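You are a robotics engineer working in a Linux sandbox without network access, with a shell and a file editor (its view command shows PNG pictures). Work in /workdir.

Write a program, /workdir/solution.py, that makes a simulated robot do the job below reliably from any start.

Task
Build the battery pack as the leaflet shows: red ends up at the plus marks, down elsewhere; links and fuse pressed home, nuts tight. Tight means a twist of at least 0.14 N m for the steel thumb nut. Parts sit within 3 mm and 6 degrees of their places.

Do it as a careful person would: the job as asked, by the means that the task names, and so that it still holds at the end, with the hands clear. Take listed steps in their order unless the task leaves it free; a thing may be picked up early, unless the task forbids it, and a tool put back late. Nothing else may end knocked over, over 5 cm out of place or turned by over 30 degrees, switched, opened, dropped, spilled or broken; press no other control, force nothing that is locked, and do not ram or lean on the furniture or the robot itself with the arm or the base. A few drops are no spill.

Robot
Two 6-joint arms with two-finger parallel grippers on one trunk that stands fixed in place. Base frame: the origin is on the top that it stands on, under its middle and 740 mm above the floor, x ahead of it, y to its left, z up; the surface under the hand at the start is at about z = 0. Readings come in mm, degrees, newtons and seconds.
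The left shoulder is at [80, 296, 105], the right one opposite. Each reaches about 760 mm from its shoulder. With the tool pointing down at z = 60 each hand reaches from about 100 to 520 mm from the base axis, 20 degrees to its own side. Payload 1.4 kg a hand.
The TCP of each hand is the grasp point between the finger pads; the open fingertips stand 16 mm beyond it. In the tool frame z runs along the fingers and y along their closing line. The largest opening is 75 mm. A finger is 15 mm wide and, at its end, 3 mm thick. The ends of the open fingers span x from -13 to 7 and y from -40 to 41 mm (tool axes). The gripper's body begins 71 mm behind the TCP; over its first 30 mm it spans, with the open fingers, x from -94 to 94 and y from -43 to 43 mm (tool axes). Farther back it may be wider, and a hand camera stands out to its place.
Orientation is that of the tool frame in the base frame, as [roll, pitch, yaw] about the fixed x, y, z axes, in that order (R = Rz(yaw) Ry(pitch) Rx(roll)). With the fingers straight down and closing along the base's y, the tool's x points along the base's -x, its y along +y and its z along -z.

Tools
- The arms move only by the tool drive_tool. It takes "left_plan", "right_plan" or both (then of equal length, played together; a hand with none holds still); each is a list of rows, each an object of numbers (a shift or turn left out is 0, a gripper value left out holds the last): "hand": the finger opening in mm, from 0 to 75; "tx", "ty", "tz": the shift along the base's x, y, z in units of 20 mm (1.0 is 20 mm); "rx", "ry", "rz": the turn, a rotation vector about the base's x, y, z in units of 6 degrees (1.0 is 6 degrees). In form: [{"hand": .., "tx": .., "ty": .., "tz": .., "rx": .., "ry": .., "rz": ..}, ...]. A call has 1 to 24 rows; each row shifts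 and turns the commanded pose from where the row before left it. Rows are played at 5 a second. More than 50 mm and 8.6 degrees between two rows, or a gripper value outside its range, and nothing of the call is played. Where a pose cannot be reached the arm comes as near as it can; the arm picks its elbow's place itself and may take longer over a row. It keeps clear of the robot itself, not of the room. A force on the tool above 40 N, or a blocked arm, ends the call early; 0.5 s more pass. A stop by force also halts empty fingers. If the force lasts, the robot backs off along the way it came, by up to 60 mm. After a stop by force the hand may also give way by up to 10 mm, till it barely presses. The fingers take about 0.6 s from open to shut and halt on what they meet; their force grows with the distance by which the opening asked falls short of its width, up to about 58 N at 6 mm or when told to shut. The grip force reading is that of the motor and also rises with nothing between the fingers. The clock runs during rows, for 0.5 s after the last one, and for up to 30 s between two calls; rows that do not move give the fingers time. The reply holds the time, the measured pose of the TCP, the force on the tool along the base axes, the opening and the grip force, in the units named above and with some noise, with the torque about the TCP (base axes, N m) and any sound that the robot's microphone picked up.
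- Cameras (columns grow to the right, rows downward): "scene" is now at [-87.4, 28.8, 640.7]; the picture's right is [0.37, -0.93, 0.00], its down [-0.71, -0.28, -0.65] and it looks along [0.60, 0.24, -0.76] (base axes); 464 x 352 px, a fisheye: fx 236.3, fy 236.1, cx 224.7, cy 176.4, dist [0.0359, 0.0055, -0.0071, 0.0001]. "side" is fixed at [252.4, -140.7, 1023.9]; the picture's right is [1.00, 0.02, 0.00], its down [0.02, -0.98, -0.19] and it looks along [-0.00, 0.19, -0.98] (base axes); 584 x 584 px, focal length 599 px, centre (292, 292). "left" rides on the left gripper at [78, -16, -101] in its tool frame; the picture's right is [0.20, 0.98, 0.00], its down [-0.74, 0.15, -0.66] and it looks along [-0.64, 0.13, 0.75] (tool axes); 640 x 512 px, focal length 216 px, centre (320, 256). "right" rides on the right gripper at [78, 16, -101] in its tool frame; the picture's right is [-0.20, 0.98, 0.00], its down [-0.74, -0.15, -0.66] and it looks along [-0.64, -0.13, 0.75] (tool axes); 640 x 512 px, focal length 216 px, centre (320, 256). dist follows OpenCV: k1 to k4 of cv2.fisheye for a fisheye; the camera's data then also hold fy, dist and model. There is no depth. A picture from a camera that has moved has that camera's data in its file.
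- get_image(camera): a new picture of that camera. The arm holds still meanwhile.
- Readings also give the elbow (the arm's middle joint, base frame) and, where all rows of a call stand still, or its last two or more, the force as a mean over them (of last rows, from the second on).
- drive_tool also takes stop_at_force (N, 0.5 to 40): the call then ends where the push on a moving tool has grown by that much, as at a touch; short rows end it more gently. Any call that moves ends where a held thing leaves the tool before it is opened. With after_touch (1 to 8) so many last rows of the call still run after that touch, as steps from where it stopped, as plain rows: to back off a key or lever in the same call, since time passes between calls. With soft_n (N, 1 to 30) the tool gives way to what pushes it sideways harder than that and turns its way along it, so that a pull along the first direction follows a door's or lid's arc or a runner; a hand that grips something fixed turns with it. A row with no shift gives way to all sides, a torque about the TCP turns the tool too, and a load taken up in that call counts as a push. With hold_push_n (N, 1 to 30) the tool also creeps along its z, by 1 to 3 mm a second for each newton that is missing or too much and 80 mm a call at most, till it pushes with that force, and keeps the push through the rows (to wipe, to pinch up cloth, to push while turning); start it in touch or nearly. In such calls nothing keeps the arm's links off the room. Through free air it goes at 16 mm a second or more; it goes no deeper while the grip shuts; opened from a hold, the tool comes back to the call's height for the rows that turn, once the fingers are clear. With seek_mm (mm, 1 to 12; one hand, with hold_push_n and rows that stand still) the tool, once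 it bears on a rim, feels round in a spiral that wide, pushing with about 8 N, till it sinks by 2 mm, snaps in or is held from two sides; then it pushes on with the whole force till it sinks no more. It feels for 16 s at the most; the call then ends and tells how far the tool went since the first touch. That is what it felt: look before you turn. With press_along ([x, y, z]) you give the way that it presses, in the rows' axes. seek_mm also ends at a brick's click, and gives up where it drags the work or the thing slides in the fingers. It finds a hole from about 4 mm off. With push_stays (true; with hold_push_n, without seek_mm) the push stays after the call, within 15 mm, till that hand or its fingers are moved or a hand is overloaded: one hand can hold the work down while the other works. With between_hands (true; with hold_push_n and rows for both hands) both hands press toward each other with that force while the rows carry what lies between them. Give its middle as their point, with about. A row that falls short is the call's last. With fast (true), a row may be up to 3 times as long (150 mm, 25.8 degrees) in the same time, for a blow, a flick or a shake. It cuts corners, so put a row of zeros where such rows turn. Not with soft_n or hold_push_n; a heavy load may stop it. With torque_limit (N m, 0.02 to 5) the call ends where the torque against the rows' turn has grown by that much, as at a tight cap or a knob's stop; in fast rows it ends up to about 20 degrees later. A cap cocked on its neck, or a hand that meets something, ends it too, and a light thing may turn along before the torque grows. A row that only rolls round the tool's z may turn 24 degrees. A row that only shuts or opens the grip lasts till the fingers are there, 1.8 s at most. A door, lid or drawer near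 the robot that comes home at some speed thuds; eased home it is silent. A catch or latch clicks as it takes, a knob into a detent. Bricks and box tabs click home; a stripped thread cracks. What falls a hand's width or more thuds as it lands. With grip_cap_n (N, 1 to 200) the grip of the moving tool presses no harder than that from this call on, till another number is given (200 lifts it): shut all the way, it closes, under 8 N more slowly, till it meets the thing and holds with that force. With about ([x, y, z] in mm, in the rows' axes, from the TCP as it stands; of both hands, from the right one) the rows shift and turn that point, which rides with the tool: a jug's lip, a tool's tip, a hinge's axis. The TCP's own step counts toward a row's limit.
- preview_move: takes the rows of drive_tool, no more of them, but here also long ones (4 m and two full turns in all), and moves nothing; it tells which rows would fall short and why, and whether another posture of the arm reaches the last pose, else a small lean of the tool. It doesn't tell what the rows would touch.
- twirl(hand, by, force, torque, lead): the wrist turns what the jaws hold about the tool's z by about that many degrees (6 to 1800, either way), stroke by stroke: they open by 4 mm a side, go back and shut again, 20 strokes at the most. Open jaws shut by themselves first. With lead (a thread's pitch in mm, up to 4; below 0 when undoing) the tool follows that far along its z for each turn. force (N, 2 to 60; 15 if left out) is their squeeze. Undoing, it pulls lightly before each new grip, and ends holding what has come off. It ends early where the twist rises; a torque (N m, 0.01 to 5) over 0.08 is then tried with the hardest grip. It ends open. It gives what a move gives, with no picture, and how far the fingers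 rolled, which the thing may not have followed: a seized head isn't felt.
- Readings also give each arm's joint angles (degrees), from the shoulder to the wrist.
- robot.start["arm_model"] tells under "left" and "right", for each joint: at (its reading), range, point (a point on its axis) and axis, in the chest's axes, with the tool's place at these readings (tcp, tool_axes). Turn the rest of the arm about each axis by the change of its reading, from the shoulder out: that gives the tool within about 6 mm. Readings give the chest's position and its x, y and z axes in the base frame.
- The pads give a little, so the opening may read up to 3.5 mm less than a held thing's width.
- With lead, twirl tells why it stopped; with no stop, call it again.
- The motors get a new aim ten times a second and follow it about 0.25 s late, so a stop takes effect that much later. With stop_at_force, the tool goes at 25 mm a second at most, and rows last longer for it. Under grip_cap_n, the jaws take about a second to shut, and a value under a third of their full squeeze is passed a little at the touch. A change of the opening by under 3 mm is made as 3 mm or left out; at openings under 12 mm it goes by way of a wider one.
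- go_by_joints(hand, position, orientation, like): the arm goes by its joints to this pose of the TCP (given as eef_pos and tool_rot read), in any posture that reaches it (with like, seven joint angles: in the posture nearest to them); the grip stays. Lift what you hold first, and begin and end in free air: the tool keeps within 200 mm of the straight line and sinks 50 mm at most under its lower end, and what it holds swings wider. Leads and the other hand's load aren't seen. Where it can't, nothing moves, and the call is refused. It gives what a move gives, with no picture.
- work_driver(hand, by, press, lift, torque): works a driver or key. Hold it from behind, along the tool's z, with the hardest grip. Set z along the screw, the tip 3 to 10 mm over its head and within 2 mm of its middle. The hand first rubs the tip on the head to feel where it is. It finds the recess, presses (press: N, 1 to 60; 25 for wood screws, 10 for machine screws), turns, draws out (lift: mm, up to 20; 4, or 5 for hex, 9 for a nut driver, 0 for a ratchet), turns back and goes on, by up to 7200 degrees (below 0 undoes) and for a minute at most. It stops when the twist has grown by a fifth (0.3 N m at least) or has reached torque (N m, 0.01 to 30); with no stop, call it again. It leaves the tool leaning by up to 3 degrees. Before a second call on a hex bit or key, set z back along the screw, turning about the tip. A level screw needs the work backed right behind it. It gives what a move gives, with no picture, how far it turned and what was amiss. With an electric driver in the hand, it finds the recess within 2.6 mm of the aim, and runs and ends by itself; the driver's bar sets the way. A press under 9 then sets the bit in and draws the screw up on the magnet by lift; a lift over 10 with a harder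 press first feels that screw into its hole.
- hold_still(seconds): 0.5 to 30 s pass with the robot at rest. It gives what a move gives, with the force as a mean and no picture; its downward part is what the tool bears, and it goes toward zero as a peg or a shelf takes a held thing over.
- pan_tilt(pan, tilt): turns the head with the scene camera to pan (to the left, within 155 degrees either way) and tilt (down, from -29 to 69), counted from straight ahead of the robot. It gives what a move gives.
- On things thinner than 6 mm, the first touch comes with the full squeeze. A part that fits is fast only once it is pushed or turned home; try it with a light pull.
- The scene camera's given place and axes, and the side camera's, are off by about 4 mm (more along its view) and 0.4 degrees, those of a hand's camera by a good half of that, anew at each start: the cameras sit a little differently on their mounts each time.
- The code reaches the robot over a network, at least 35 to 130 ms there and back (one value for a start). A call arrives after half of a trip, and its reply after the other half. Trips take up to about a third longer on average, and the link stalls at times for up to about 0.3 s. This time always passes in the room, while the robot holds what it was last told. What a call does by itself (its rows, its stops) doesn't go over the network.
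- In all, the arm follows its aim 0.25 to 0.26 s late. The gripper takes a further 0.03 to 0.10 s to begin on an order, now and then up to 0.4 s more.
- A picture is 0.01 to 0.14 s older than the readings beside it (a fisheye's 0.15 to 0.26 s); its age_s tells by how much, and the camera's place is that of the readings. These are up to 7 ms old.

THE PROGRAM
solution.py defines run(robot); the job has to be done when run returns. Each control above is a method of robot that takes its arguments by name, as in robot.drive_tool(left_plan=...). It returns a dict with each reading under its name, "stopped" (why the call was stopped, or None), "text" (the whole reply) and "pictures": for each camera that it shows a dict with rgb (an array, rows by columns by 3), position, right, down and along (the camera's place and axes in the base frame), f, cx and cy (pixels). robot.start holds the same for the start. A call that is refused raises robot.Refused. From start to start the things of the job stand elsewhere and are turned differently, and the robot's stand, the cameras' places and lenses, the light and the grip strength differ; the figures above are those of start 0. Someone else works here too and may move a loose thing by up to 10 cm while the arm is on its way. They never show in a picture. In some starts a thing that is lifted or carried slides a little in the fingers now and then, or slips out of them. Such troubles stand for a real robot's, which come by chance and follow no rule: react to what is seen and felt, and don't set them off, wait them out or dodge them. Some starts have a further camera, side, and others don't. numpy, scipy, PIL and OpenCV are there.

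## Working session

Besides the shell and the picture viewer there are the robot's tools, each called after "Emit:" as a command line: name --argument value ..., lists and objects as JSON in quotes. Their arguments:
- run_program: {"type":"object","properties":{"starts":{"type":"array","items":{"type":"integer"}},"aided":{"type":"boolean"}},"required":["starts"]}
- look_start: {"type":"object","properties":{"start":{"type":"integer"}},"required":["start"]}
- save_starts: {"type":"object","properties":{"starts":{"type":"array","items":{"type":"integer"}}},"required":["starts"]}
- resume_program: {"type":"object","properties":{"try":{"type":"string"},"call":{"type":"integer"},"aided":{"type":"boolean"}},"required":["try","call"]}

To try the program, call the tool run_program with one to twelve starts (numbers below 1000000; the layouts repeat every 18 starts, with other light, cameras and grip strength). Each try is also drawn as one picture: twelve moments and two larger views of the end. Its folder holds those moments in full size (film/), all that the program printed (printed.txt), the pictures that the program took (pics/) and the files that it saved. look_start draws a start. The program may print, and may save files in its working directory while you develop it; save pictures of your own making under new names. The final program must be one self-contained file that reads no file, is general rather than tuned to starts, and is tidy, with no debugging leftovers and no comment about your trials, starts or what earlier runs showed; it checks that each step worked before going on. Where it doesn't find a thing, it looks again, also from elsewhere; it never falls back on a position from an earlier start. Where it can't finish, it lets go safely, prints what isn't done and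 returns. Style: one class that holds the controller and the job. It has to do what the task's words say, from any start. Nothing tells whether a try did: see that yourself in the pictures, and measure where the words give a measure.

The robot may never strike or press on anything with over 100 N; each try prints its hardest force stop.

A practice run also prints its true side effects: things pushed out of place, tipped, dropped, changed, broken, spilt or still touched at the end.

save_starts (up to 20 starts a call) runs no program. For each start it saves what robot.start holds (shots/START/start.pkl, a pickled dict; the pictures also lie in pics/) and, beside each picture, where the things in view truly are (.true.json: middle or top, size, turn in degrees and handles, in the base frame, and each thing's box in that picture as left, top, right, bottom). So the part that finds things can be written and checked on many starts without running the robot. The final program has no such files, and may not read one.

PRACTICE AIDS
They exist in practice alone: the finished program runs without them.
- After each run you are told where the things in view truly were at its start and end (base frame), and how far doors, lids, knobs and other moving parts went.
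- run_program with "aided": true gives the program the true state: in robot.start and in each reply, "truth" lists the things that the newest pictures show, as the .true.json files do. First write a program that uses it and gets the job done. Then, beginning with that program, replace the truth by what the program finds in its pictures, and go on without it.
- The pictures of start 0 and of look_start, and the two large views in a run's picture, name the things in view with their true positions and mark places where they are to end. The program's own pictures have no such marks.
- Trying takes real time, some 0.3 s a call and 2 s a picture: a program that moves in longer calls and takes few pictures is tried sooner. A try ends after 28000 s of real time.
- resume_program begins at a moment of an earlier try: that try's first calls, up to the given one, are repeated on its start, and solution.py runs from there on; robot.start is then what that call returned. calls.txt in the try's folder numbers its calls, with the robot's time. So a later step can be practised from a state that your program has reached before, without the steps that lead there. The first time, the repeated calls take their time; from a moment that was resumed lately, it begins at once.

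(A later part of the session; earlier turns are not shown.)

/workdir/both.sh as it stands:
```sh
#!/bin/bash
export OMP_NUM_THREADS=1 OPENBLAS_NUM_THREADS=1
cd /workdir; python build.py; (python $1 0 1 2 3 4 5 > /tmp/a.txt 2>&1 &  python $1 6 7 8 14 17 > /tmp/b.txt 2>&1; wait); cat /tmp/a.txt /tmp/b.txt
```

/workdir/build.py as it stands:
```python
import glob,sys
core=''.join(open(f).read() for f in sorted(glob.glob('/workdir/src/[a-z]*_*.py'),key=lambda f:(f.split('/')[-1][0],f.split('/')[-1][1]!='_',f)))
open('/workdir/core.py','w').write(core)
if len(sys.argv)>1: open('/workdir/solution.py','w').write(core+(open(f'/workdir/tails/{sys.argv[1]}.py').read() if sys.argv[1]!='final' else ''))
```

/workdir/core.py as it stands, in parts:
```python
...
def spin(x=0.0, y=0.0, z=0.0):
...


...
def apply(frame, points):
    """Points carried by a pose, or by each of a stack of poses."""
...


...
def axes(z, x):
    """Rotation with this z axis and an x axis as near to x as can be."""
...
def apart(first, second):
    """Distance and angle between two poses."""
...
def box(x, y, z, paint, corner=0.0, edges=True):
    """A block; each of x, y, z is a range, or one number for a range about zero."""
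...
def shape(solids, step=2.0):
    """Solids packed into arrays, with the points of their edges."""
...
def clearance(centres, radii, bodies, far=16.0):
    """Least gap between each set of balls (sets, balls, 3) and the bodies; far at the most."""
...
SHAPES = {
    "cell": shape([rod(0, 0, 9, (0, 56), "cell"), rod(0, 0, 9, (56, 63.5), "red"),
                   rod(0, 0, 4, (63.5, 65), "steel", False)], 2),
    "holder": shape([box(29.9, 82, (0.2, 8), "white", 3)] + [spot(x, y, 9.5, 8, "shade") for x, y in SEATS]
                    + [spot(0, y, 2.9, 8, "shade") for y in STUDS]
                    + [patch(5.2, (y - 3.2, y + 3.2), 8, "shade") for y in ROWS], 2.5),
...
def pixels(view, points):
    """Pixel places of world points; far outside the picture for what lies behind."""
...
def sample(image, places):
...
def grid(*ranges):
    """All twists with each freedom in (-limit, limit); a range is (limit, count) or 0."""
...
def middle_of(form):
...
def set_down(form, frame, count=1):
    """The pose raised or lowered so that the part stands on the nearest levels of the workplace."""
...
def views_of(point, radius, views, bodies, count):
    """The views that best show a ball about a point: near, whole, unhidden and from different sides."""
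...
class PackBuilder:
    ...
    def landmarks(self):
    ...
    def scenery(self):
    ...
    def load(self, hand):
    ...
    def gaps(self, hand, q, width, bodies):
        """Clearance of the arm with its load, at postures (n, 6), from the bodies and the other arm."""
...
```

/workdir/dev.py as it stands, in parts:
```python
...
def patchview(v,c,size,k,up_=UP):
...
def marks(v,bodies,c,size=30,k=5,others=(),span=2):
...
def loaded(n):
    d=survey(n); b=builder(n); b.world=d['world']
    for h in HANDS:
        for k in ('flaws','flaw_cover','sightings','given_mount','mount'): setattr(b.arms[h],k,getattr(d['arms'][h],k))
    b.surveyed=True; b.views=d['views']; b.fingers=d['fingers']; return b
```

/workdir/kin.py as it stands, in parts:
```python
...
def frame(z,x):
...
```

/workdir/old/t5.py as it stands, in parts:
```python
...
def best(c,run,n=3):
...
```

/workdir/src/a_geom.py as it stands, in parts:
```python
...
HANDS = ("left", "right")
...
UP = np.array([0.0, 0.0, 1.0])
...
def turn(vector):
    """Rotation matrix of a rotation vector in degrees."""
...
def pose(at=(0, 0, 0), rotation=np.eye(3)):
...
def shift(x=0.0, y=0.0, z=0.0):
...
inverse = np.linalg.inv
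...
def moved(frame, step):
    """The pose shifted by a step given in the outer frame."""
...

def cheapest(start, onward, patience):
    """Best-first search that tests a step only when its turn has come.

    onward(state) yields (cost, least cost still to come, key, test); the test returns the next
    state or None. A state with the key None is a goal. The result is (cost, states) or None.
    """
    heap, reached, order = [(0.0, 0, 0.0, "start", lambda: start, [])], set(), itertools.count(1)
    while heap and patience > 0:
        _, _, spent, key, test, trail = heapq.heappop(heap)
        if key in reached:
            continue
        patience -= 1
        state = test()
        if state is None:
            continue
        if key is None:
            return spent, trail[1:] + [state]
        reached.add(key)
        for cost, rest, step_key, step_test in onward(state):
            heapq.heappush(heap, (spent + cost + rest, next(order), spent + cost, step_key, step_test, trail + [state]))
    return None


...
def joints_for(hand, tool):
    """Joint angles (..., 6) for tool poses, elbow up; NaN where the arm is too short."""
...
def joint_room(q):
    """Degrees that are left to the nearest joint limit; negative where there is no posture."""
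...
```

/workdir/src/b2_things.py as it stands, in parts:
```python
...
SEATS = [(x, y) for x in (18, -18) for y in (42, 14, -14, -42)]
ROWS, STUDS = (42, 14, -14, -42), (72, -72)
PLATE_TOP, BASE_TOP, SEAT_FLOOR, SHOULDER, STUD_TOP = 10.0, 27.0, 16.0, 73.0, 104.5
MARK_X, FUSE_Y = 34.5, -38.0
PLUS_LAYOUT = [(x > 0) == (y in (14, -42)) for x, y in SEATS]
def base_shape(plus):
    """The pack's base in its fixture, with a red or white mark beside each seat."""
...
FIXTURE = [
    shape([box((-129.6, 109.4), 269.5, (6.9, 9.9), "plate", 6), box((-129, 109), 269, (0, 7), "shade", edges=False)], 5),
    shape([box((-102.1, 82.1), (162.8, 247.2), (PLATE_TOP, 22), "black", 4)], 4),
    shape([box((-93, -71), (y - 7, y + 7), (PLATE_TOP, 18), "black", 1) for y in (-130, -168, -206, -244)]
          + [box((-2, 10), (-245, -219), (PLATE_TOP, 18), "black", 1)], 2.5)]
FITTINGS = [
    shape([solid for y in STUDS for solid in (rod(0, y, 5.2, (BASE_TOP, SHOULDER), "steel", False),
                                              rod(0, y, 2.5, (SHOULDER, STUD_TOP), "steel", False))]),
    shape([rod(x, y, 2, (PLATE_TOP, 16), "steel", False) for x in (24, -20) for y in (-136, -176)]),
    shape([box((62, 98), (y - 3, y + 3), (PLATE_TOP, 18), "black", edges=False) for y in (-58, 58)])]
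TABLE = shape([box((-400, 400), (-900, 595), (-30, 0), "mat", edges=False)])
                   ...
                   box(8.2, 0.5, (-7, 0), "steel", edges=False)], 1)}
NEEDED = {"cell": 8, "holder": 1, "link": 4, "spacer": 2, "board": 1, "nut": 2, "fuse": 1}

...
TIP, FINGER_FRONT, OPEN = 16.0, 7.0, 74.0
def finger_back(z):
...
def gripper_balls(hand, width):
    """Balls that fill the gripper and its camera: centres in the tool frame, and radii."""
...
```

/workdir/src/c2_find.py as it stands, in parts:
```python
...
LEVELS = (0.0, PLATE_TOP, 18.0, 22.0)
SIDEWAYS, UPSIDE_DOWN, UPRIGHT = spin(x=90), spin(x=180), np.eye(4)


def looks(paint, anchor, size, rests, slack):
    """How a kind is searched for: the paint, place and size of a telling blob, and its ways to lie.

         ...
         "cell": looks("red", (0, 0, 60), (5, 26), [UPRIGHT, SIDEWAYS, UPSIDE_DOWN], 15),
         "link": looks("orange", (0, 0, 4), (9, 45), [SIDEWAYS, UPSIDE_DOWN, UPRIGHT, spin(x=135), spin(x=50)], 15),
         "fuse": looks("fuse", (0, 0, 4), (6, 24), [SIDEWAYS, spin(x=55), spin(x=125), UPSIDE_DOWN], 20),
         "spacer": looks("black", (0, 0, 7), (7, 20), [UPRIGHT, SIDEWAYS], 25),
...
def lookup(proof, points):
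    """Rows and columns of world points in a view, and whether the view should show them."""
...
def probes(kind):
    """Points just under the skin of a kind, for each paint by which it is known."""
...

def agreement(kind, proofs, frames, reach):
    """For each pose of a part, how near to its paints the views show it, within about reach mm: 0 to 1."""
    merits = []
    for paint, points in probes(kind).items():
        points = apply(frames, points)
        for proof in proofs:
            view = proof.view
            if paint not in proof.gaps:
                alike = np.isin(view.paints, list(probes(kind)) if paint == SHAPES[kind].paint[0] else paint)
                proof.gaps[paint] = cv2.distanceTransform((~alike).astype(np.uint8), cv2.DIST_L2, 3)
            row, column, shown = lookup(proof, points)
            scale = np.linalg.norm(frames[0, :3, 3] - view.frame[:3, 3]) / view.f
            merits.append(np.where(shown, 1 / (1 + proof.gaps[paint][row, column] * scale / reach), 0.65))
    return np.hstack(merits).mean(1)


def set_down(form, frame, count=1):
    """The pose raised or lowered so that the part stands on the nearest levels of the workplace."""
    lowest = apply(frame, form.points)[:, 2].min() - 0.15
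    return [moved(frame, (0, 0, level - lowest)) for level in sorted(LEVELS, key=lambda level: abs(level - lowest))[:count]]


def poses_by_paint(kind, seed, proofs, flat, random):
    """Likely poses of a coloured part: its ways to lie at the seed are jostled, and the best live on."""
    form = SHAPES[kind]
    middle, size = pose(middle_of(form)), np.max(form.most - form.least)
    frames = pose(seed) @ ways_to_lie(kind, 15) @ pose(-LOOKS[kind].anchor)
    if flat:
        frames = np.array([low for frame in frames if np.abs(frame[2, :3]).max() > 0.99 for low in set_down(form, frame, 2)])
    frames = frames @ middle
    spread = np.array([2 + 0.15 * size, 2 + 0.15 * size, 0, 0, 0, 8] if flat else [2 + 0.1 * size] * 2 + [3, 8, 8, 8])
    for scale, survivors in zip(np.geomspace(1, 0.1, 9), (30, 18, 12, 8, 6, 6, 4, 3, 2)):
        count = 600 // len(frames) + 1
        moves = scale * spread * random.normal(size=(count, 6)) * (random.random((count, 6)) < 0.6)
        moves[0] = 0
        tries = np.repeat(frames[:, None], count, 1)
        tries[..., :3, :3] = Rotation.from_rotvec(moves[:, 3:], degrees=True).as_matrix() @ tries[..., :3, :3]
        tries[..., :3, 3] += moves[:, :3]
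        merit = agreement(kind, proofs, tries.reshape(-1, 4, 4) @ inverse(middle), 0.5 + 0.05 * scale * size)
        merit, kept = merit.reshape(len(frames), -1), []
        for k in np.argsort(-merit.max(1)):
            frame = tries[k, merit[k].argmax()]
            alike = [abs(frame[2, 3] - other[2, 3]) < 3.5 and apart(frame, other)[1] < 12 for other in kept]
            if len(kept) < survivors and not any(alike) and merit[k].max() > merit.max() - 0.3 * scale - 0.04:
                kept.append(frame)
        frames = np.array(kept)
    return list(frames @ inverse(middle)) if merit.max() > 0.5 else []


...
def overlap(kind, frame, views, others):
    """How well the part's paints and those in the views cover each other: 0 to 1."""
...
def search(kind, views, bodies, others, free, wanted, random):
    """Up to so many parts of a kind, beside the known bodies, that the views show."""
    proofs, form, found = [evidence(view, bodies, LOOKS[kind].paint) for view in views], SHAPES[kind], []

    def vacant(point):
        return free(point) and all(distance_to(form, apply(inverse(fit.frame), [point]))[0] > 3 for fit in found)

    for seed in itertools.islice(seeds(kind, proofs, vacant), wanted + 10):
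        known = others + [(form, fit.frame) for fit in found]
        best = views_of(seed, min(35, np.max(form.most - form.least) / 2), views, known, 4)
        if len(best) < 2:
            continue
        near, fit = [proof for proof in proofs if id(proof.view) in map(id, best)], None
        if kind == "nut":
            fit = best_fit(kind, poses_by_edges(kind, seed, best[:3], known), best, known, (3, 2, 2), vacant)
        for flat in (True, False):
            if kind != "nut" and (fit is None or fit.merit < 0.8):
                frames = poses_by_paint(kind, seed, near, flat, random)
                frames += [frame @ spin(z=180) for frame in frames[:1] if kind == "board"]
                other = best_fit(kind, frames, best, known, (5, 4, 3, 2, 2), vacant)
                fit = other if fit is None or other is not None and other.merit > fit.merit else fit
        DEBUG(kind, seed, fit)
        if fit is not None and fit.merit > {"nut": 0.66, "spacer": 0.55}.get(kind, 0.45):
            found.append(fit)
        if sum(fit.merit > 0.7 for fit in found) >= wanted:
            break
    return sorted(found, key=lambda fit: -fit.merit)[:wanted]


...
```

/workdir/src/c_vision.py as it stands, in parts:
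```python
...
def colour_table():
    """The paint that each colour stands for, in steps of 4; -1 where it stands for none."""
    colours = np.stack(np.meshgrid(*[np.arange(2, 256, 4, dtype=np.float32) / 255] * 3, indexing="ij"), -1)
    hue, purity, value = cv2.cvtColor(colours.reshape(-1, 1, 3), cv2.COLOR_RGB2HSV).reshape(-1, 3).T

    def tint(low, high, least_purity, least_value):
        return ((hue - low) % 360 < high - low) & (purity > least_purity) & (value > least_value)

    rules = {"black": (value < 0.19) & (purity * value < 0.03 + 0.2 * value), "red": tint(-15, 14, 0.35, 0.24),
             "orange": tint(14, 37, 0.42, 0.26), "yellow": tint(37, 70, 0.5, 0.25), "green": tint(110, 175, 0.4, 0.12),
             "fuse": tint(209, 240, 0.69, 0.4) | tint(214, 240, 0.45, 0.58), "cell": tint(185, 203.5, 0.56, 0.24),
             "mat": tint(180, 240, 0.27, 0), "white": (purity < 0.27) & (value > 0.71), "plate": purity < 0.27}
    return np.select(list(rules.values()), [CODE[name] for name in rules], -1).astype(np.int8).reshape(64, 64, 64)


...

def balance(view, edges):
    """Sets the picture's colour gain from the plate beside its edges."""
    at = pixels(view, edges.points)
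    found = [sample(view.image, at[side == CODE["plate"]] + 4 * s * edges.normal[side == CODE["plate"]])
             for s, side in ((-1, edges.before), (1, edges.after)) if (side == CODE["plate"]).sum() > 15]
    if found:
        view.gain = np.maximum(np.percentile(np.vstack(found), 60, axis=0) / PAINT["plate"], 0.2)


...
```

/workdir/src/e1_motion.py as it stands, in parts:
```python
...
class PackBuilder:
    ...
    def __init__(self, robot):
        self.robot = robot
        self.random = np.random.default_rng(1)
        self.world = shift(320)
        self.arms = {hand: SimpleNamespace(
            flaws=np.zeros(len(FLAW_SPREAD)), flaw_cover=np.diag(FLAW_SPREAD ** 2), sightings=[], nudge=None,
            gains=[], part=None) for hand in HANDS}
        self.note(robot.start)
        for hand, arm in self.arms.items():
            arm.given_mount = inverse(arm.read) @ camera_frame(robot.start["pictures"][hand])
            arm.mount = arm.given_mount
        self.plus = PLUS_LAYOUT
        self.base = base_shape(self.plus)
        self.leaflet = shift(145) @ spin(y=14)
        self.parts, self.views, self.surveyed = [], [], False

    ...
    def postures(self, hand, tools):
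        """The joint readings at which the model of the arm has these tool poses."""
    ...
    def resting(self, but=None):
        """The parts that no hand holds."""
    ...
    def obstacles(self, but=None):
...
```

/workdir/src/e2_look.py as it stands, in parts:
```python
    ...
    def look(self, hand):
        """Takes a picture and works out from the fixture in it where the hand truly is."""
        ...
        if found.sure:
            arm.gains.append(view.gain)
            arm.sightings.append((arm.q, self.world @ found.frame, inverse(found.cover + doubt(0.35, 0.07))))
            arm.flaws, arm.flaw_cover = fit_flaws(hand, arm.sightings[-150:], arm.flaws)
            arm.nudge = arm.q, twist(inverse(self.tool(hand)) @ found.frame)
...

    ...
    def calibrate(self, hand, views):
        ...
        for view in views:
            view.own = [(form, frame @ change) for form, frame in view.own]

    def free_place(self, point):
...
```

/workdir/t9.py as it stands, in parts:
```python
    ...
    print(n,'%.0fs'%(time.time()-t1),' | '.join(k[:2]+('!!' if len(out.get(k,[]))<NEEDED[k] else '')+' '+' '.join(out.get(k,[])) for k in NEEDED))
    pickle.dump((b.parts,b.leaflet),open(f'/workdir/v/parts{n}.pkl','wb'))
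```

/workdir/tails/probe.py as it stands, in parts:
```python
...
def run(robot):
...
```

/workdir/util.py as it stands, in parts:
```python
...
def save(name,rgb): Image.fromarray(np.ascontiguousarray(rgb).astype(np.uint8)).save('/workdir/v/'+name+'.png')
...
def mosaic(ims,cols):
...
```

```bash
cd /workdir && python - <<'EOF'
s=open('src/c2_find.py').read()
a=s.index('def agreement('); b=s.index('def set_down')
s=s[:a]+'''def agreement(kind, proofs, frames, reach):
    """For each pose of a part, how near to its paints (within about reach mm) the views show it: 0 to 1.

    Of two poses that lie within the paint, the one that fills more of it counts for more.
    """
    merits, area = [], 0.0
    for paint, points in probes(kind).items():
        points, main = apply(frames, points), paint == SHAPES[kind].paint[0]
        for proof in proofs:
            view = proof.view
            if paint not in proof.gaps:
                alike = np.isin(view.paints, list(probes(kind)) if main else paint)
                proof.gaps[paint] = cv2.distanceTransform((~alike).astype(np.uint8), cv2.DIST_L2, 3)
            row, column, shown = lookup(proof, points)
            way = frames[0, :3, 3] - view.frame[:3, 3]
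            gap = proof.gaps[paint][row, column] * np.linalg.norm(way) / view.f
            merits.append(np.where(shown, 1 / (1 + gap / reach), 0.65))
            if main:
                across = (points - points.mean(1, keepdims=True)) @ axes(way, (1, 0.1, 0))[:, :2]
                area = area + np.sqrt(np.linalg.det(across.transpose(0, 2, 1) @ across))
    return np.hstack(merits).mean(1) * (area / area.max()) ** (0 if SHAPES[kind].round.all() else 0.25)


'''+s[b:]
s=s.replace("if merit.max() > 0.5 else []","if merit.max() > 0.45 else []").replace("fit.merit < 0.8)","fit.merit < 0.85)")
open('src/c2_find.py','w').write(s)
s=open('src/c_vision.py').read()
s=s.replace('"black": (value < 0.19) & (purity * value < 0.03 + 0.2 * value)','"black": (value < 0.19) & (purity * value < 0.03 + 0.2 * value) | (value < 0.15) & (hue > 175)')
s=s.replace('''def balance(view, edges):''','''def steady_gain(gain, earlier):
    """A picture's colour gain with the cast that its camera usually has."""
    cast = np.median([other / other[1] for other in earlier], axis=0)
    return cast * np.mean(gain / cast)


def balance(view, edges):''')
open('src/c_vision.py','w').write(s)
s=open('src/e2_look.py').read()
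s=s.replace("            arm.gains.append(view.gain)\n","            arm.gains.append(view.gain)\n            view.gain = steady_gain(view.gain, arm.gains)\n")
s=s.replace("            view.own = [(form, frame @ change) for form, frame in view.own]","            view.own = [(form, frame @ change) for form, frame in view.own]\n            view.gain = steady_gain(view.gain, arm.gains + [view.gain])")
open('src/e2_look.py','w').write(s)
s=open('dev.py').read()
s=s.replace("b.fingers=d['fingers']; return b","b.fingers=d['fingers']\n    for v in b.views: v.gain=steady_gain(v.gain,d['arms'][v.hand].gains)\n    return b")
open('dev.py','w').write(s)
EOF
./both.sh t9.py
```

```text
0 16s ce /90t0 /89 /89 /80 /79f90 /77f90 /77 /73t0 | ho /93 | li /85f90 /78f90 /78f90 /77t91 | sp /85 /83 | bo /84t4 | nu (-10,139,17)/93 (35,-207,17)/87 | fu (-115,-111,12)/45f90
1 17s ce /89 /84 /84 /80 /78 /78 /75 /65 | ho /92 | li /86t80 /85t89 /82f90 /78t92 | sp /84t6 /83 | bo /84 | nu (-17,-228,17)/91 (106,-192,17)/87 | fu (-63,-180,12)/86f90
2 21s ce /84 /78 /77 /75 /74 /74 /71 /65 | ho /94 | li /82f90 /72f90 /72f90 (-143,-305,6)/62f90 | sp /86 /77 | bo /82 | nu /89 (121,-143,9)/72f90 | fu (-19,-280,7)/80t77
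3 18s ce /89 /89t0 /87 /78 /78 /75 /74 /65 | ho /88 | li /85f90 /84f90 3.7/72t89 /67f90 | sp /86t4 /85 | bo /78t31 | nu (58,-168,17)/77 (126,-186,7)/75 | fu (-123,-169,12)/86f90
4 16s ce /89 /83 /81 /80 /79 /78 /78f90 /67f90 | ho /95 | li /86t89 (-143,-254,17)/84t164 /81f90 /61t176 | sp /84t5 /80 | bo /85 | nu (69,-211,17)/89 (122,-174,9)/75f90 | fu (-23,-327,2)/79f90
5 23s ce /82 /78 /74 /73 /73 /72t0 /71 /63t0 | ho /73 | li /77f90 /75f90 /73f90 /60f180 | sp /85 /77 | bo /79 | nu (120,-132,7)/78 (133,74,7)/72 | fu (-214,-101,2)/80f90
6 24s ce /86 /85 /82 /80 /75 /74f90 /73f90 /71f90 | ho!!  | li /87f90 /79f90 /75f90 /56f90 | sp /89 /87 | bo /76t19 | nu (38,-123,17)/84 (127,64,7)/81 | fu (-189,-112,2)/79f90
7 18s ce /87t0 /85 /85 /83 /82 /82 /78 /72 | ho /91 | li /83t92 /82f90 /81f90 /77f90 | sp /83 /79 | bo /83 | nu (-11,-111,17)/89 (66,-175,17)/75 | fu!! 
8 18s ce!! /88 /88 /81 /79 /69t0 /67 /67f90 | ho /92 | li /84f90 /81f90 /79f90 /74f90 | sp /84 /80f90 | bo /91 | nu (79,105,17)/89 (127,-36,7)/78 | fu (58,-233,12)/80f90
14 16s ce!! /86 /84 /83 /82 /78 /77f90 (-126,314,9)/70f90 | ho /93 | li /89f90 /81f90 /80t83 /79f90 | sp /87 /84 | bo /82 | nu (57,-195,17)/84 /82 | fu (-113,-164,12)/82f90
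17 17s ce /92 /88 /86 /86 /83 /83 /83 /82 | ho /96 | li /79f90 /77f90 1.3/74f90 /69f180 | sp /80 (89,51,13)/70t90 | bo /85t3 | nu (25,-134,17)/89 (12,-175,17)/87 | fu (-50,-175,12)/86f90
```

```bash
cd /workdir && cat > t10.py <<'EOF'
from dev import *
ims=[]
b=loaded(0); parts,L=pickle.load(open('v/parts0.pkl','rb')); b.leaflet=L
p=parts[[p.kind for p in parts].index('fuse')]; c=apply(p.frame,middle_of(p.form)); oth=b.landmarks()+b.scenery()
for v in views_of(c,9,b.views,oth,4): ims.append(marks(v,[(p.form,p.frame)],c,20,6,oth))
b=loaded(7); c=np.array([-137,-151,8.])
for v in views_of(c,9,b.views,oth,4): ims.append(patchview(v,c,20,6))
for n,c in ((0,(80,52,18)),(17,(80,52,18)),(6,(80,52,18)),(12,(80,-52,18))):
    if n==12: n=3
    b=loaded(n); c=np.array(c,float); v=views_of(c,20,b.views,oth,1)[0]
    G=c+np.stack(np.meshgrid(np.arange(30,-30,-.25),np.arange(30,-30,-.25),[0],indexing='ij'),-1)[:,:,0]
    im=(255*(sample(v.image,pixels(v,G))/v.gain/255).clip(0,1)**.6).astype(np.uint8); im[::40,::40]=255; im[120,:]//=2; im[:,120]//=2; ims.append(im); print(v.frame[:3,3])
save('a',mosaic(ims,4))
EOF
python t10.py
```

```text
[ 91.1  13.2 238.9]
[  1.8  99.1 213.4]
[ 77.2  39.5 240.8]
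[-48.7 127.5 191.7]
```

View /workdir/v/a.png

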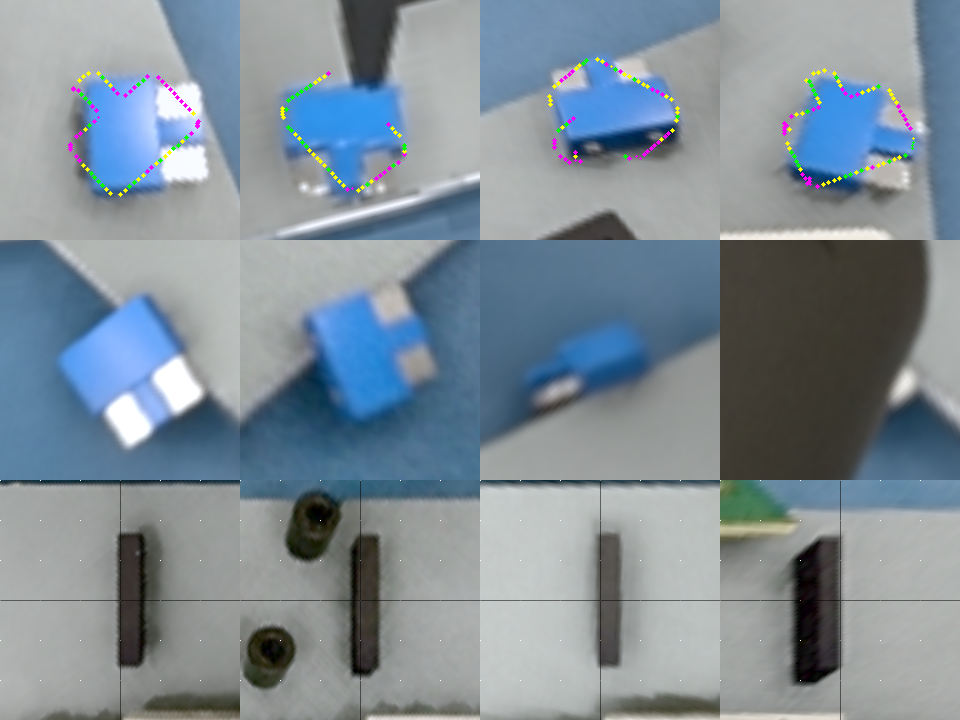

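```bash
cd /workdir && python - <<'EOF'
s=open('src/c2_find.py').read()
s=s.replace("(30, 18, 12, 8, 6, 6, 4, 3, 2)","(36, 24, 16, 12, 10, 8, 8, 6, 6)").replace("count = 600 //","count = 800 //").replace("apart(frame, other)[1] < 12 for other in kept]","apart(frame, other)[1] < 22 for other in kept]").replace("0.3 * scale - 0.04","0.3 * scale - 0.08")
s=s.replace('''                frames = poses_by_paint(kind, seed, near, flat, random)
''','''                frames = poses_by_paint(kind, seed, near, flat, random)
                frames = sorted(frames, key=lambda frame: -overlap(kind, frame, best[:3], known))[:2]
''')
s=s.replace('''[SIDEWAYS, spin(x=55), spin(x=125), UPSIDE_DOWN], 20)''','''[SIDEWAYS, UPSIDE_DOWN] + LEANING, 20)''').replace('''[SIDEWAYS, UPSIDE_DOWN, UPRIGHT, spin(x=135), spin(x=50)], 15)''','''[SIDEWAYS, UPSIDE_DOWN, UPRIGHT] + LEANING, 15)''')
s=s.replace('''np.eye(4)


def looks''','''np.eye(4)
LEANING = [spin(x=52), spin(x=130), spin(y=28) @ SIDEWAYS, spin(y=-28) @ SIDEWAYS]


def looks''')
open('src/c2_find.py','w').write(s)
s=open('src/b2_things.py').read()
s=s.replace('''    shape([box((62, 98), (y - 3, y + 3), (PLATE_TOP, 18), "black", edges=False) for y in (-58, 58)])]''','''    shape([box(x, (y - 2.8, y + 2.8), (PLATE_TOP, 17.9), "black", edges=False)
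           for x in ((63.5, 96.5), (-116, -68)) for y in (-49.2, 49.2)])]''')
open('src/b2_things.py','w').write(s)
EOF
./both.sh t9.py
```

```text
0 18s ce /93 /89 /89 /80 /78f90 /77 /77f90 /77 | ho /90t0 | li /85f90 /78f90 /78f90 /77t91 | sp /86 /83 | bo /84t4 | nu (-10,139,17)/93 (35,-207,17)/87 | fu (-118,-107,12)/69f90
1 20s ce /88 /84 /84 /80 /78 /78 /75 /66 | ho /92 | li /86t80 /85t89 /82f90 /78t92 | sp /85 /83 | bo /84 | nu (-17,-228,17)/91 (106,-192,17)/87 | fu (-63,-180,12)/86f90
2 29s ce /84 /78 /78 /76 /74 /73 /71 /65 | ho /94 | li /82f90 /72f90 /72f90 (-143,-305,6)/62f90 | sp /86 /76 | bo (74,0,25)/54t3 | nu /89 (121,-143,9)/72f90 | fu (-19,-280,7)/79t78
3 23s ce /92 /89 /87 /78 /78 /75 /74 /65 | ho /88 | li /85f90 /83f90 3.7/72t89 /67f90 | sp /86t4 /85 | bo /78t31 | nu (58,-168,17)/77 (126,-186,7)/75 | fu (-123,-169,12)/85f90
4 20s ce /88 /83 /80 /80 /79 /78 /78f90 /67f90 | ho /95 | li /89t84 /86t89 /81f90 /60f180 | sp /84t6 /80 | bo /85 | nu (69,-211,17)/89 (122,-174,9)/75f90 | fu (-23,-327,2)/79f90
5 24s ce /82 /77 /74 /74 /73 /73 /71 /65 | ho /76 | li /77f90 /75f90 /73f90 /60f180 | sp /85 /77 | bo /79 | nu (120,-132,7)/78 (133,74,7)/72 | fu (-214,-101,2)/80f90
6 21s ce /86 /85 /82 /80 /75 /75f90 /73f90 /70f90 | ho /87 | li /87f90 /79f90 /75f90 /56f90 | sp /88 /87 | bo /76t19 | nu (38,-123,17)/84 (127,64,7)/81 | fu (-189,-112,2)/80t92
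7 23s ce /90 /85 /85 /83 /82 /82 /78 /73 | ho /91 | li /83t92 /82f90 /81f90 /77f90 | sp /83 /79 | bo /83 | nu (-11,-111,17)/89 (66,-175,17)/75 | fu (-136,-154,8)/56t84
8 22s ce /88 /88 /81 /79 /72 /67 /66f90 /62 | ho /92 | li /84f90 /81f90 /79f90 /74f90 | sp /85 /81f90 | bo /88 | nu (79,105,17)/89 (127,-36,7)/78 | fu (58,-233,12)/80f90
14 19s ce /86 /84 /83 /82 /79t81 /78 /77f90 (-126,314,9)/70f90 | ho /93 | li /89f90 /81f90 /80t83 /79f90 | sp /87 /84 | bo /82 | nu (57,-195,17)/84 /82 | fu (-113,-164,12)/82f90
17 22s ce /92 /88 /86 /86 /83 /83 /83 /82 | ho /96 | li /79f90 /77f90 1.3/74f90 /69f180 | sp /80 /78 | bo /85t3 | nu (25,-134,17)/89 (12,-175,17)/87 | fu (-50,-175,12)/86f90
```

```bash
cd /workdir
cat > src/d_grips.py <<'EOF'


# ---------------------------------------------------------------- ways to hold parts and to put them down

# Each hold: the axis along which the fingers close, the middle and half size of the zone that they
# pinch, and how much it is disliked.
HOLDS = {"cell": [((0, 1, 0), (0, 0, z), (3, 9, 9.5), cost) for z, cost in ((10, 0), (32, 0.2), (53, 0))],
         "holder": [((1, 0, 0), (0, 0, 4), (30, 8, 4), 0)],
         "link": [((1, 0, 0), (0, 0, 5), (23.8, 6, 4.7), 0), ((0, 1, 0), (0, 0, 5), (6, 6.4, 4.7), 0)]
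         + [((0, 0, side), (15, 0, 5), (6, 6, 5), 0.6) for side in (-1, 1)],
         "spacer": [((0, 1, 0), (0, 0, 9), (2.5, 5.5, 5), 0)],
         "board": [((1, 0, 0), (0, 0, 8), (12.6, 8, 5), 0), ((0, 1, 0), (0, 0, 8), (8, 14.6, 5), 1)],
         "nut": [((0, 1, 0), (0, 0, 9.5), (3, 9.5, 4.5), 0)],
         "fuse": [((1, 0, 0), (0, 0, 6), (9.3, 2.7, 5), 0), ((0, 1, 0), (0, 0, 6), (6, 2.7, 5), 0)]
         + [((0, 0, side), (0, 0, 2), (5, 2.2, 9.2), 1) for side in (-1, 1)]}
LOWEST_TIP = {"board": 4.0, "spacer": 3.5, "nut": 4.0}
RELAY_RESTS = {"cell": [SIDEWAYS, UPRIGHT], "link": [SIDEWAYS], "fuse": [SIDEWAYS]}
PAD = np.array([(x, 0, z) for z in np.arange(-9.5, TIP) for x in np.arange(5.5, finger_back(z), -1)])
PAD_MIDDLE = np.array([0.0, 0.0, 6.0])
PICK_GAP, RELEASE_GAP, HOVER, RELAY_COST = 9.0, 6.0, 32.0, 3.0


@functools.lru_cache(maxsize=None)
def symmetries(kind):
    turns = [spin(z=angle) for angle in range(0, 360, 15 if SHAPES[kind].round.all() else 180 + 180 * (kind == "board"))]
    return np.array(turns + [shift(z=14) @ UPSIDE_DOWN @ each for each in turns if kind == "spacer"])


@functools.lru_cache(maxsize=None)
def grips(kind):
    """The ways to grip a kind: the tool's pose in the part's frame, the width and a cost."""
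    form, found = SHAPES[kind], []
    balls, radii = gripper_balls("left", 0)
    tips = balls[:, 2] > -25
    for (closing, middle, half, cost), angle in itertools.product(HOLDS[kind], range(0, 360, 10)):
        across = np.abs(closing) < 1
        for side in (1, -1) if kind == "board" else (1,):
            way = turn(np.multiply(closing, angle)) @ (-UP if across[2] else np.eye(3)[1])
            rotation = axes(way, np.cross(np.multiply(closing, side), way))
            at = middle - rotation @ PAD_MIDDLE
            for down in np.vstack([np.eye(3)[across], -np.eye(3)[across]]):
                floor = -LOWEST_TIP.get(kind, 1.3) if down[2] < 0 else (form.points @ down).max() - 1.3
                if down @ way > 0.45:
                    at = at - down * max(0, ((at + balls[tips] @ rotation.T) @ down + radii[tips]).max() - floor)
            tool, width = pose(at, rotation), 2 * abs(np.dot(closing, half))
            share = (np.abs(apply(tool, PAD) - middle) <= half).all(1).sum() / np.prod(2 * np.array(half)[across])
            jaws, sizes = gripper_balls("left", round(width + RELEASE_GAP))
            if share > 0.3 and clearance(apply(tool, jaws)[None], sizes, [(form, np.eye(4))])[0] > 0:
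                found.append(SimpleNamespace(tool=tool, width=width, cost=cost + 0.5 / share, middle=np.array(middle, float)))
    return found


def squared_up(kind, frame):
    """A round part's pose, rolled about its own axis so that its x axis is level."""
    if not SHAPES[kind].round.all():
        return frame
    return pose(frame[:3, 3], axes(frame[:3, 2], np.cross(UP, frame[:3, 2]) if abs(frame[2, 2]) < 0.99 else (1, 0, 0)))


@functools.lru_cache(maxsize=None)
def relay_poses(kind):
    """Poses, on the plate or on the mat, in which a part may be put down in order to grip it anew."""
    form, frames, plate = SHAPES[kind], [], FIXTURE[0]
    fixed = [(other, np.eye(4)) for other in [base_shape(PLUS_LAYOUT)] + FIXTURE[1:] + FITTINGS]
    for rest in RELAY_RESTS.get(kind, [UPRIGHT]):
        for heading in [0] if form.round.all() and rest is UPRIGHT else range(0, 360, 20):
            frame = spin(z=heading) @ rest @ pose(-middle_of(form))
            frames += [pose(spot) @ moved(frame, (0, 0, -apply(frame, form.points)[:, 2].min()))
                       for spot in grid((165, 12), (330, 23), 0) - (75, 0, 0)]
    frames = np.array(frames)
    points = apply(frames, form.points[::len(form.points) // 40])
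    off = (np.abs(points - middle_of(plate)) - (plate.most - plate.least) / 2)[..., :2].max(2)
    on_plate = off.max(1) < -10
    frames[on_plate, 2, 3] += PLATE_TOP
    points[on_plate, :, 2] += PLATE_TOP
    return frames[(on_plate | (off.min(1) > 14)) & (clearance(points, np.zeros(points.shape[1]), fixed) > 12)]
EOF
cat > src/e3_plan.py <<'EOF'

    # ------------------------------------------------------------ planning how to take and place a part

    def stances(self, kind, frames, ways, upright=False):
        """Where either tool would be, within its reach, to hold a part at these poses in these ways."""
        tools = symmetries(kind)[:, None] @ np.array([way.tool for way in ways])
        rises = frames[:, 2, :3] @ tools[:, :, :3, 1:3]
        turned, way, place = np.nonzero((rises[..., 1] < (-0.995 if upright else -0.46)) & (np.abs(rises[..., 0]) < 0.62))
        tools = frames[place] @ tools[turned, way]
        lean, skew = np.degrees(np.arccos(np.clip(-tools[:, 2, 2], -1, 1))), np.degrees(np.arcsin(tools[:, 2, 1]))
        cost = np.array([each.cost / 2 for each in ways])[way] + 0.6 * (lean / 45) ** 2 + (skew / 18) ** 2
        room = np.array([joint_room(joints_for(hand, self.world @ tools)) for hand in HANDS])
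        hand, k = np.nonzero(room > 0)
        return SimpleNamespace(place=place[k], hand=hand, way=way[k], tool=tools[k],
                               cost=cost[k] + 4 / (room[hand, k] + 3), hold=hand * len(ways) + way[k])

    def tightness(self, stances, some, ways, gap, rise, part):
        """What it costs that the ways straight down to some stances are tight; infinite where they are blocked."""
        floors = [(TABLE, np.eye(4)), (FIXTURE[0], np.eye(4))]
        bodies = [body for body in self.obstacles(part) if body[0] is not TABLE and body[0] is not FIXTURE[0]]
        costs, widths = np.full(len(some), np.inf), np.array([way.width for way in ways])[stances.way[some]]
        for side, width in set(zip(stances.hand[some], widths)):
            group = np.flatnonzero((stances.hand[some] == side) & (widths == width))
            hand, tools = HANDS[side], stances.tool[some[group]]
            q = np.array([self.postures(hand, moved(tools, height * UP)) for height in (0, rise / 4, rise / 2, rise)])
            room, least = joint_room(q).min(0), np.full(len(group), 6.0)
            for level, opening in ((0, gap), (0, 0), (1, gap), (2, gap), (3, gap)):
                live = np.flatnonzero((room > 2) & (least > 0.5))
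                if len(live):
                    centres, radii = self.balls(hand, q[level, live], width + opening)
                    radii = radii + 3 * (radii > 12)
                    least[live] = np.minimum(least[live], clearance(centres, radii, bodies, 6.0))
                    least[live] *= level > 0 or clearance(centres, radii, floors, 1.0) > 0.3
            good = (room > 2) & (least > 0.5)
            costs[group[good]] = 1.5 / (least[good] + 0.5) + 3 / room[good]
        return costs

    def open_stances(self, part, frames, ways, gap, rise, upright=False):
        found = self.stances(part.kind, frames, ways, upright)
        found.cost += self.tightness(found, np.arange(len(found.cost)), ways, gap, rise, part)
        return found

    def relay_stances(self, kind):
        if kind not in self.relays:
            self.relays[kind] = self.stances(kind, relay_poses(kind), grips(kind))
        return SimpleNamespace(**{**vars(self.relays[kind]), "cost": self.relays[kind].cost.copy()})

    def plan(self, parts, goals):
        """The next move on the cheapest way of one of these parts to one of the goals, or None.

        A part is put down and gripped anew, twice at most, where no one grip leads to a goal. For
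        parts that lie about the move is a pick; for a part in the hand it is where to put it.
        """
        held, kind = parts[0] if parts[0].hand else None, parts[0].kind
        ways, spots, fitting = grips(kind), relay_poses(kind), FITS[kind]
        frames = np.array([goal.frame for goal in goals])
        ends = self.open_stances(parts[0], frames, ways, RELEASE_GAP, fitting.rise, kind == "nut")
        tables = [(self.relay_stances(kind), ways)]
        if held:
            own = [SimpleNamespace(tool=inverse(held.in_hand), width=held.grip.width, cost=0.0)]
            starts = [self.open_stances(held, frames, own, RELEASE_GAP, fitting.rise, kind == "nut"),
                      self.stances(kind, spots, own)]
            tables.append((starts[1], own))
            for start in starts:
                start.cost[start.hand != HANDS.index(held.hand)] = np.inf
        else:
            starts = [self.open_stances(part, squared_up(kind, part.frame)[None], ways, PICK_GAP, HOVER) for part in parts]
            for part, start in zip(parts, starts):
                start.cost += 1.5 * part.setbacks + part.setbacks * self.random.random(len(start.cost))
        relays, tested = tables[0][0], np.zeros(len(spots), bool)
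        for _ in range(400):
            # onward[n] is the cost from each hold to a goal by n relays; leaving[n] that from each relay pose.
            onward, leaving = [least_by(ends.hold, ends.cost, 2 * len(ways))], []
            for _ in range(2):
                leaving.append(least_by(relays.place, relays.cost + onward[-1][relays.hold], len(spots)) + RELAY_COST)
                onward.append(least_by(relays.hold, relays.cost + leaving[-1][relays.place], 2 * len(ways)))
            if held:
                totals = [starts[0].cost[None], starts[1].cost + np.array(leaving)[:, starts[1].place]]
            else:
                totals = [start.cost + np.array(onward)[:, start.hold] for start in starts]
            best = int(np.argmin([total.min(initial=np.inf) for total in totals]))
            if not np.isfinite(totals[best].min(initial=np.inf)):
                return None
            left, k = np.unravel_index(totals[best].argmin(), totals[best].shape)
            start, stops = starts[best], []
            hold = start.hold[k]
            if held and best:
                stops, left = [start.place[k]], left + 1
            for n in reversed(range(left)):
                if len(stops) < left - n:
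                    stops.append(relays.place[np.argmin(np.where(relays.hold == hold, relays.cost + leaving[n][relays.place], np.inf))])
                hold = relays.hold[np.argmin(np.where(relays.place == stops[-1], relays.cost + onward[n][relays.hold], np.inf))]
            if tested[stops].all():
                return SimpleNamespace(part=held or parts[best], hand=HANDS[start.hand[k]], tool=start.tool[k], relays=left,
                                       grip=None if held else ways[start.way[k]], cost=totals[best].min(),
                                       goal=goals[start.place[k]] if held and not best else None)
            self.test_relay(held or parts[best], next(stop for stop in stops if not tested[stop]), tables, tested)
        return None

    def test_relay(self, part, stop, tables, tested):
        """Adds to the stances at a relay pose what the things about it cost."""
        spots = relay_poses(part.kind)
        bodies = self.resting(part) + self.scenery()[1:]
        points = apply(spots[stop], part.form.points[::5])
        free = clearance(points[None], np.zeros(len(points)), bodies)[0] > 14
        for stances, ways in tables:
            some = np.flatnonzero((stances.place == stop) & np.isfinite(stances.cost))
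            stances.cost[some] += self.tightness(stances, some, ways, PICK_GAP, HOVER, part) - 0.4 if free else np.inf
        tested[stop] = True
EOF
python - <<'EOF'
s=open('src/a_geom.py').read()
s=s.replace('''def cheapest(start''','''def least_by(keys, values, count):
    """For each key below count, the least of its values."""
    least = np.full(count, np.inf)
    np.minimum.at(least, keys, values)
    return least


def cheapest(start''')
open('src/a_geom.py','w').write(s)
s=open('src/e1_motion.py').read()
s=s.replace("        self.parts, self.views, self.surveyed = [], [], False","        self.parts, self.views, self.relays, self.surveyed = [], [], {}, False")
open('src/e1_motion.py','w').write(s)
s=open('src/b2_things.py').read()
s=s.replace('''NEEDED = {''','''# How a kind goes into its place: from what height it comes straight down, at what height above its
# place it meets the rim, and the push that seats it.
FITS = {kind: SimpleNamespace(rise=rise, entry=entry, push=push) for kind, rise, entry, push in (
    ("cell", 72, 11, 25), ("holder", 40, 31.5, 25), ("link", 28, 8, 30), ("spacer", 32, 23.5, 12),
    ("board", 24, 9.5, 12), ("nut", 24, 8, 6), ("fuse", 24, 7.2, 30))}
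NEEDED = {''')
open('src/b2_things.py','w').write(s)
EOF
cat > t17.py <<'EOF'
from dev import *
import sys
def goals_for():
    G=lambda f: SimpleNamespace(frame=f)
    return [('cell',[G(shift(x,y,SEAT_FLOOR)) for (x,y),p in zip(SEATS,PLUS_LAYOUT) if p]),('cell',[G(shift(x,y,SEAT_FLOOR+65)@UPSIDE_DOWN) for (x,y),p in zip(SEATS,PLUS_LAYOUT) if not p]),
     ('holder',[G(shift(z=73))]),('link',[G(shift(0,y,81)) for y in ROWS]),('spacer',[G(shift(0,y,81)) for y in STUDS]),('board',[G(shift(z=95))]),('nut',[G(shift(0,y,96.6)) for y in STUDS]),('fuse',[G(shift(0,FUSE_Y,104.6)@spin(z=90))])]
tilt=lambda T: int(round(np.degrees(np.arccos(np.clip(-T[2,2],-1,1)))*np.sign(-T[2,0]+1e-3)))
for n in [int(a) for a in sys.argv[1:]]:
    b=loaded(n); b.parts,b.leaflet=pickle.load(open(f'v/parts{n}.pkl','rb')); s=str(n); t=time.time(); tmax=0
    for kind,goals in goals_for():
        s+=' |'+kind[:2]
        while goals:
            loose=[p for p in b.parts if p.kind==kind and p.place is None]; s+=' '
            for k in range(4):
                t1=time.time(); m=b.plan(loose,goals); tmax=max(tmax,time.time()-t1)
                if m is None: s+='NONE'; p=loose[0]; g=goals[0]; break
                p=m.part; p.hand=m.hand; p.grip=m.grip; p.in_hand=inverse(m.grip.tool); m2=b.plan([p],goals); p.hand=None
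                if m2 is None: s+='NONE2'; g=goals[0]; break
                s+='%s%d>%d'%(m.hand[0].upper(),tilt(m.tool),tilt(m2.tool)); p.frame=m2.tool@p.in_hand; g=m2.goal; loose=[p]
                if g: break
            g=g or goals[0]; p.frame=g.frame; p.place=g; goals.remove(g) if 0 else goals.pop([id(x) for x in goals].index(id(g)))
    print(s,'%.0fs max %.1f'%(time.time()-t,tmax))
EOF
python build.py; python -c "
from dev import *
for k in HOLDS: t=time.time(); print(k,len(grips(k)),len(relay_poses(k)),'%.1f'%(time.time()-t))
"; time python t17.py 1
```

```text
cell 106 1933 0.2
holder 26 784 0.2
link 92 1932 0.2
spacer 31 158 0.0
board 46 864 0.2
nut 32 124 0.0
fuse 106 2289 0.2
1 |ce L20>20 L20>20 L10>10 L20>20 |ce NONE NONE NONE NONE |ho L10>10 |li R-25>60 R0>0R-30>60 R13>0L-30>60 R-18>-10L-30>60 |sp R10>10 R20>20 |bo L20>20 |nu R0>0 R10>10L0>0 |fu R0>0R-40>50 88s max 13.2
real	1m28.108s
user	1m25.462s
sys	0m0.692s
```

```bash
cd /workdir && ls src && cat > t18.py <<'EOF'
from dev import *
tilt=lambda T: np.round(np.degrees(np.arccos(np.clip(-T[...,2,2],-1,1)))*np.sign(-T[...,2,0]+1e-3)).astype(int)
b=loaded(1); b.parts,b.leaflet=pickle.load(open('v/parts1.pkl','rb'))
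for kind,rest,goal in (('cell',SIDEWAYS,shift(18,42,81)@UPSIDE_DOWN),('link',SIDEWAYS,shift(0,14,81)),('link',UPSIDE_DOWN,None),('fuse',SIDEWAYS,None),('nut',SIDEWAYS,None),('nut',UPRIGHT,None)):
    ways=grips(kind); f=set_down(SHAPES[kind],shift(-170,0,0)@rest@pose(-middle_of(SHAPES[kind])))[0]; f=moved(f,(0,0,-apply(f,SHAPES[kind].points)[:,2].min()))
    ok={}
    for k,w in enumerate(ways):
        for S in symmetries(kind):
            T=f@S@w.tool
            if abs(T[2,1])<.02 and T[2,2]<-.4:
                c,r=gripper_balls('left',round(w.width+9)); g=clearance(apply(T,c)[None],r+3*(r>12),[(TABLE,np.eye(4))])[0]
                if g>.3: ok.setdefault((tuple(w.middle),round(w.width)),set()).add(int(tilt(T)))
    print(kind,{k[1]:(min(v),max(v)) for k,v in ok.items()},len(ok))
p=[p for p in b.parts if p.kind=='cell'][0]; ways=grips('cell')
for x,y in ((18,42),(-18,14)):
    e=b.open_stances(p,(shift(x,y,81)@UPSIDE_DOWN)[None],ways,RELEASE_GAP,72); ok=np.isfinite(e.cost)
    print(len(ok),ok.sum(),sorted(set(zip(e.hand[ok].tolist(),tilt(e.tool[ok]).tolist()))))
import cProfile,pstats
cProfile.run("b.plan([p for p in b.parts if p.kind=='link'],[SimpleNamespace(frame=shift(0,y,81)) for y in ROWS])",'/tmp/prof'); pstats.Stats('/tmp/prof').sort_stats('cumtime').print_stats(9)
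EOF
python t18.py | grep -v '^$' | cut -c1-260
```

```text
a_geom.py
b2_things.py
b_model.py
c2_find.py
c_vision.py
d_grips.py
e1_motion.py
e2_look.py
e3_plan.py
cell {18: (-30, 40)} 3
link {48: (-30, 40), 10: (-20, 40)} 2
link {48: (-30, 40), 13: (-30, 40)} 2
fuse {19: (-30, 20), 18: (-30, 40)} 2
nut {19: (-30, 40)} 1
nut {19: (-40, 40)} 1
836 151 [(0, -50), (0, -40), (0, -30), (0, -20), (0, -10), (0, 0), (0, 10), (0, 20), (0, 30), (0, 40), (0, 50), (0, 60), (1, -50), (1, -40), (1, -30), (1, -20), (1, -10), (1, 20), (1, 30), (1, 40), (1, 50), (1, 60)]
892 301 [(0, -50), (0, -40), (0, -30), (0, -20), (0, -10), (0, 0), (0, 10), (0, 20), (0, 30), (0, 40), (0, 50), (0, 60), (1, -50), (1, -40), (1, -30), (1, -20), (1, -10), (1, 0), (1, 10), (1, 20), (1, 30), (1, 40), (1, 50), (1, 60)]
Sat Jan  2 22:48:05 2027    /tmp/prof
         230599 function calls in 0.456 seconds
   Ordered by: cumulative time
   List reduced from 174 to 9 due to restriction <9>
   ncalls  tottime  percall  cumtime  percall filename:lineno(function)
        1    0.000    0.000    0.456    0.456 {built-in method builtins.exec}
        1    0.000    0.000    0.456    0.456 <string>:1(<module>)
        1    0.001    0.001    0.456    0.456 /workdir/core.py:1693(plan)
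        5    0.000    0.000    0.168    0.034 /workdir/core.py:1683(open_stances)
        5    0.002    0.000    0.165    0.033 /workdir/core.py:1662(tightness)
      103    0.045    0.000    0.154    0.001 /workdir/core.py:378(clearance)
        1    0.014    0.014    0.149    0.149 /workdir/core.py:1273(relay_poses)
        6    0.046    0.008    0.140    0.023 /workdir/core.py:1649(stances)
        1    0.000    0.000    0.137    0.137 /workdir/core.py:1688(relay_stances)
```

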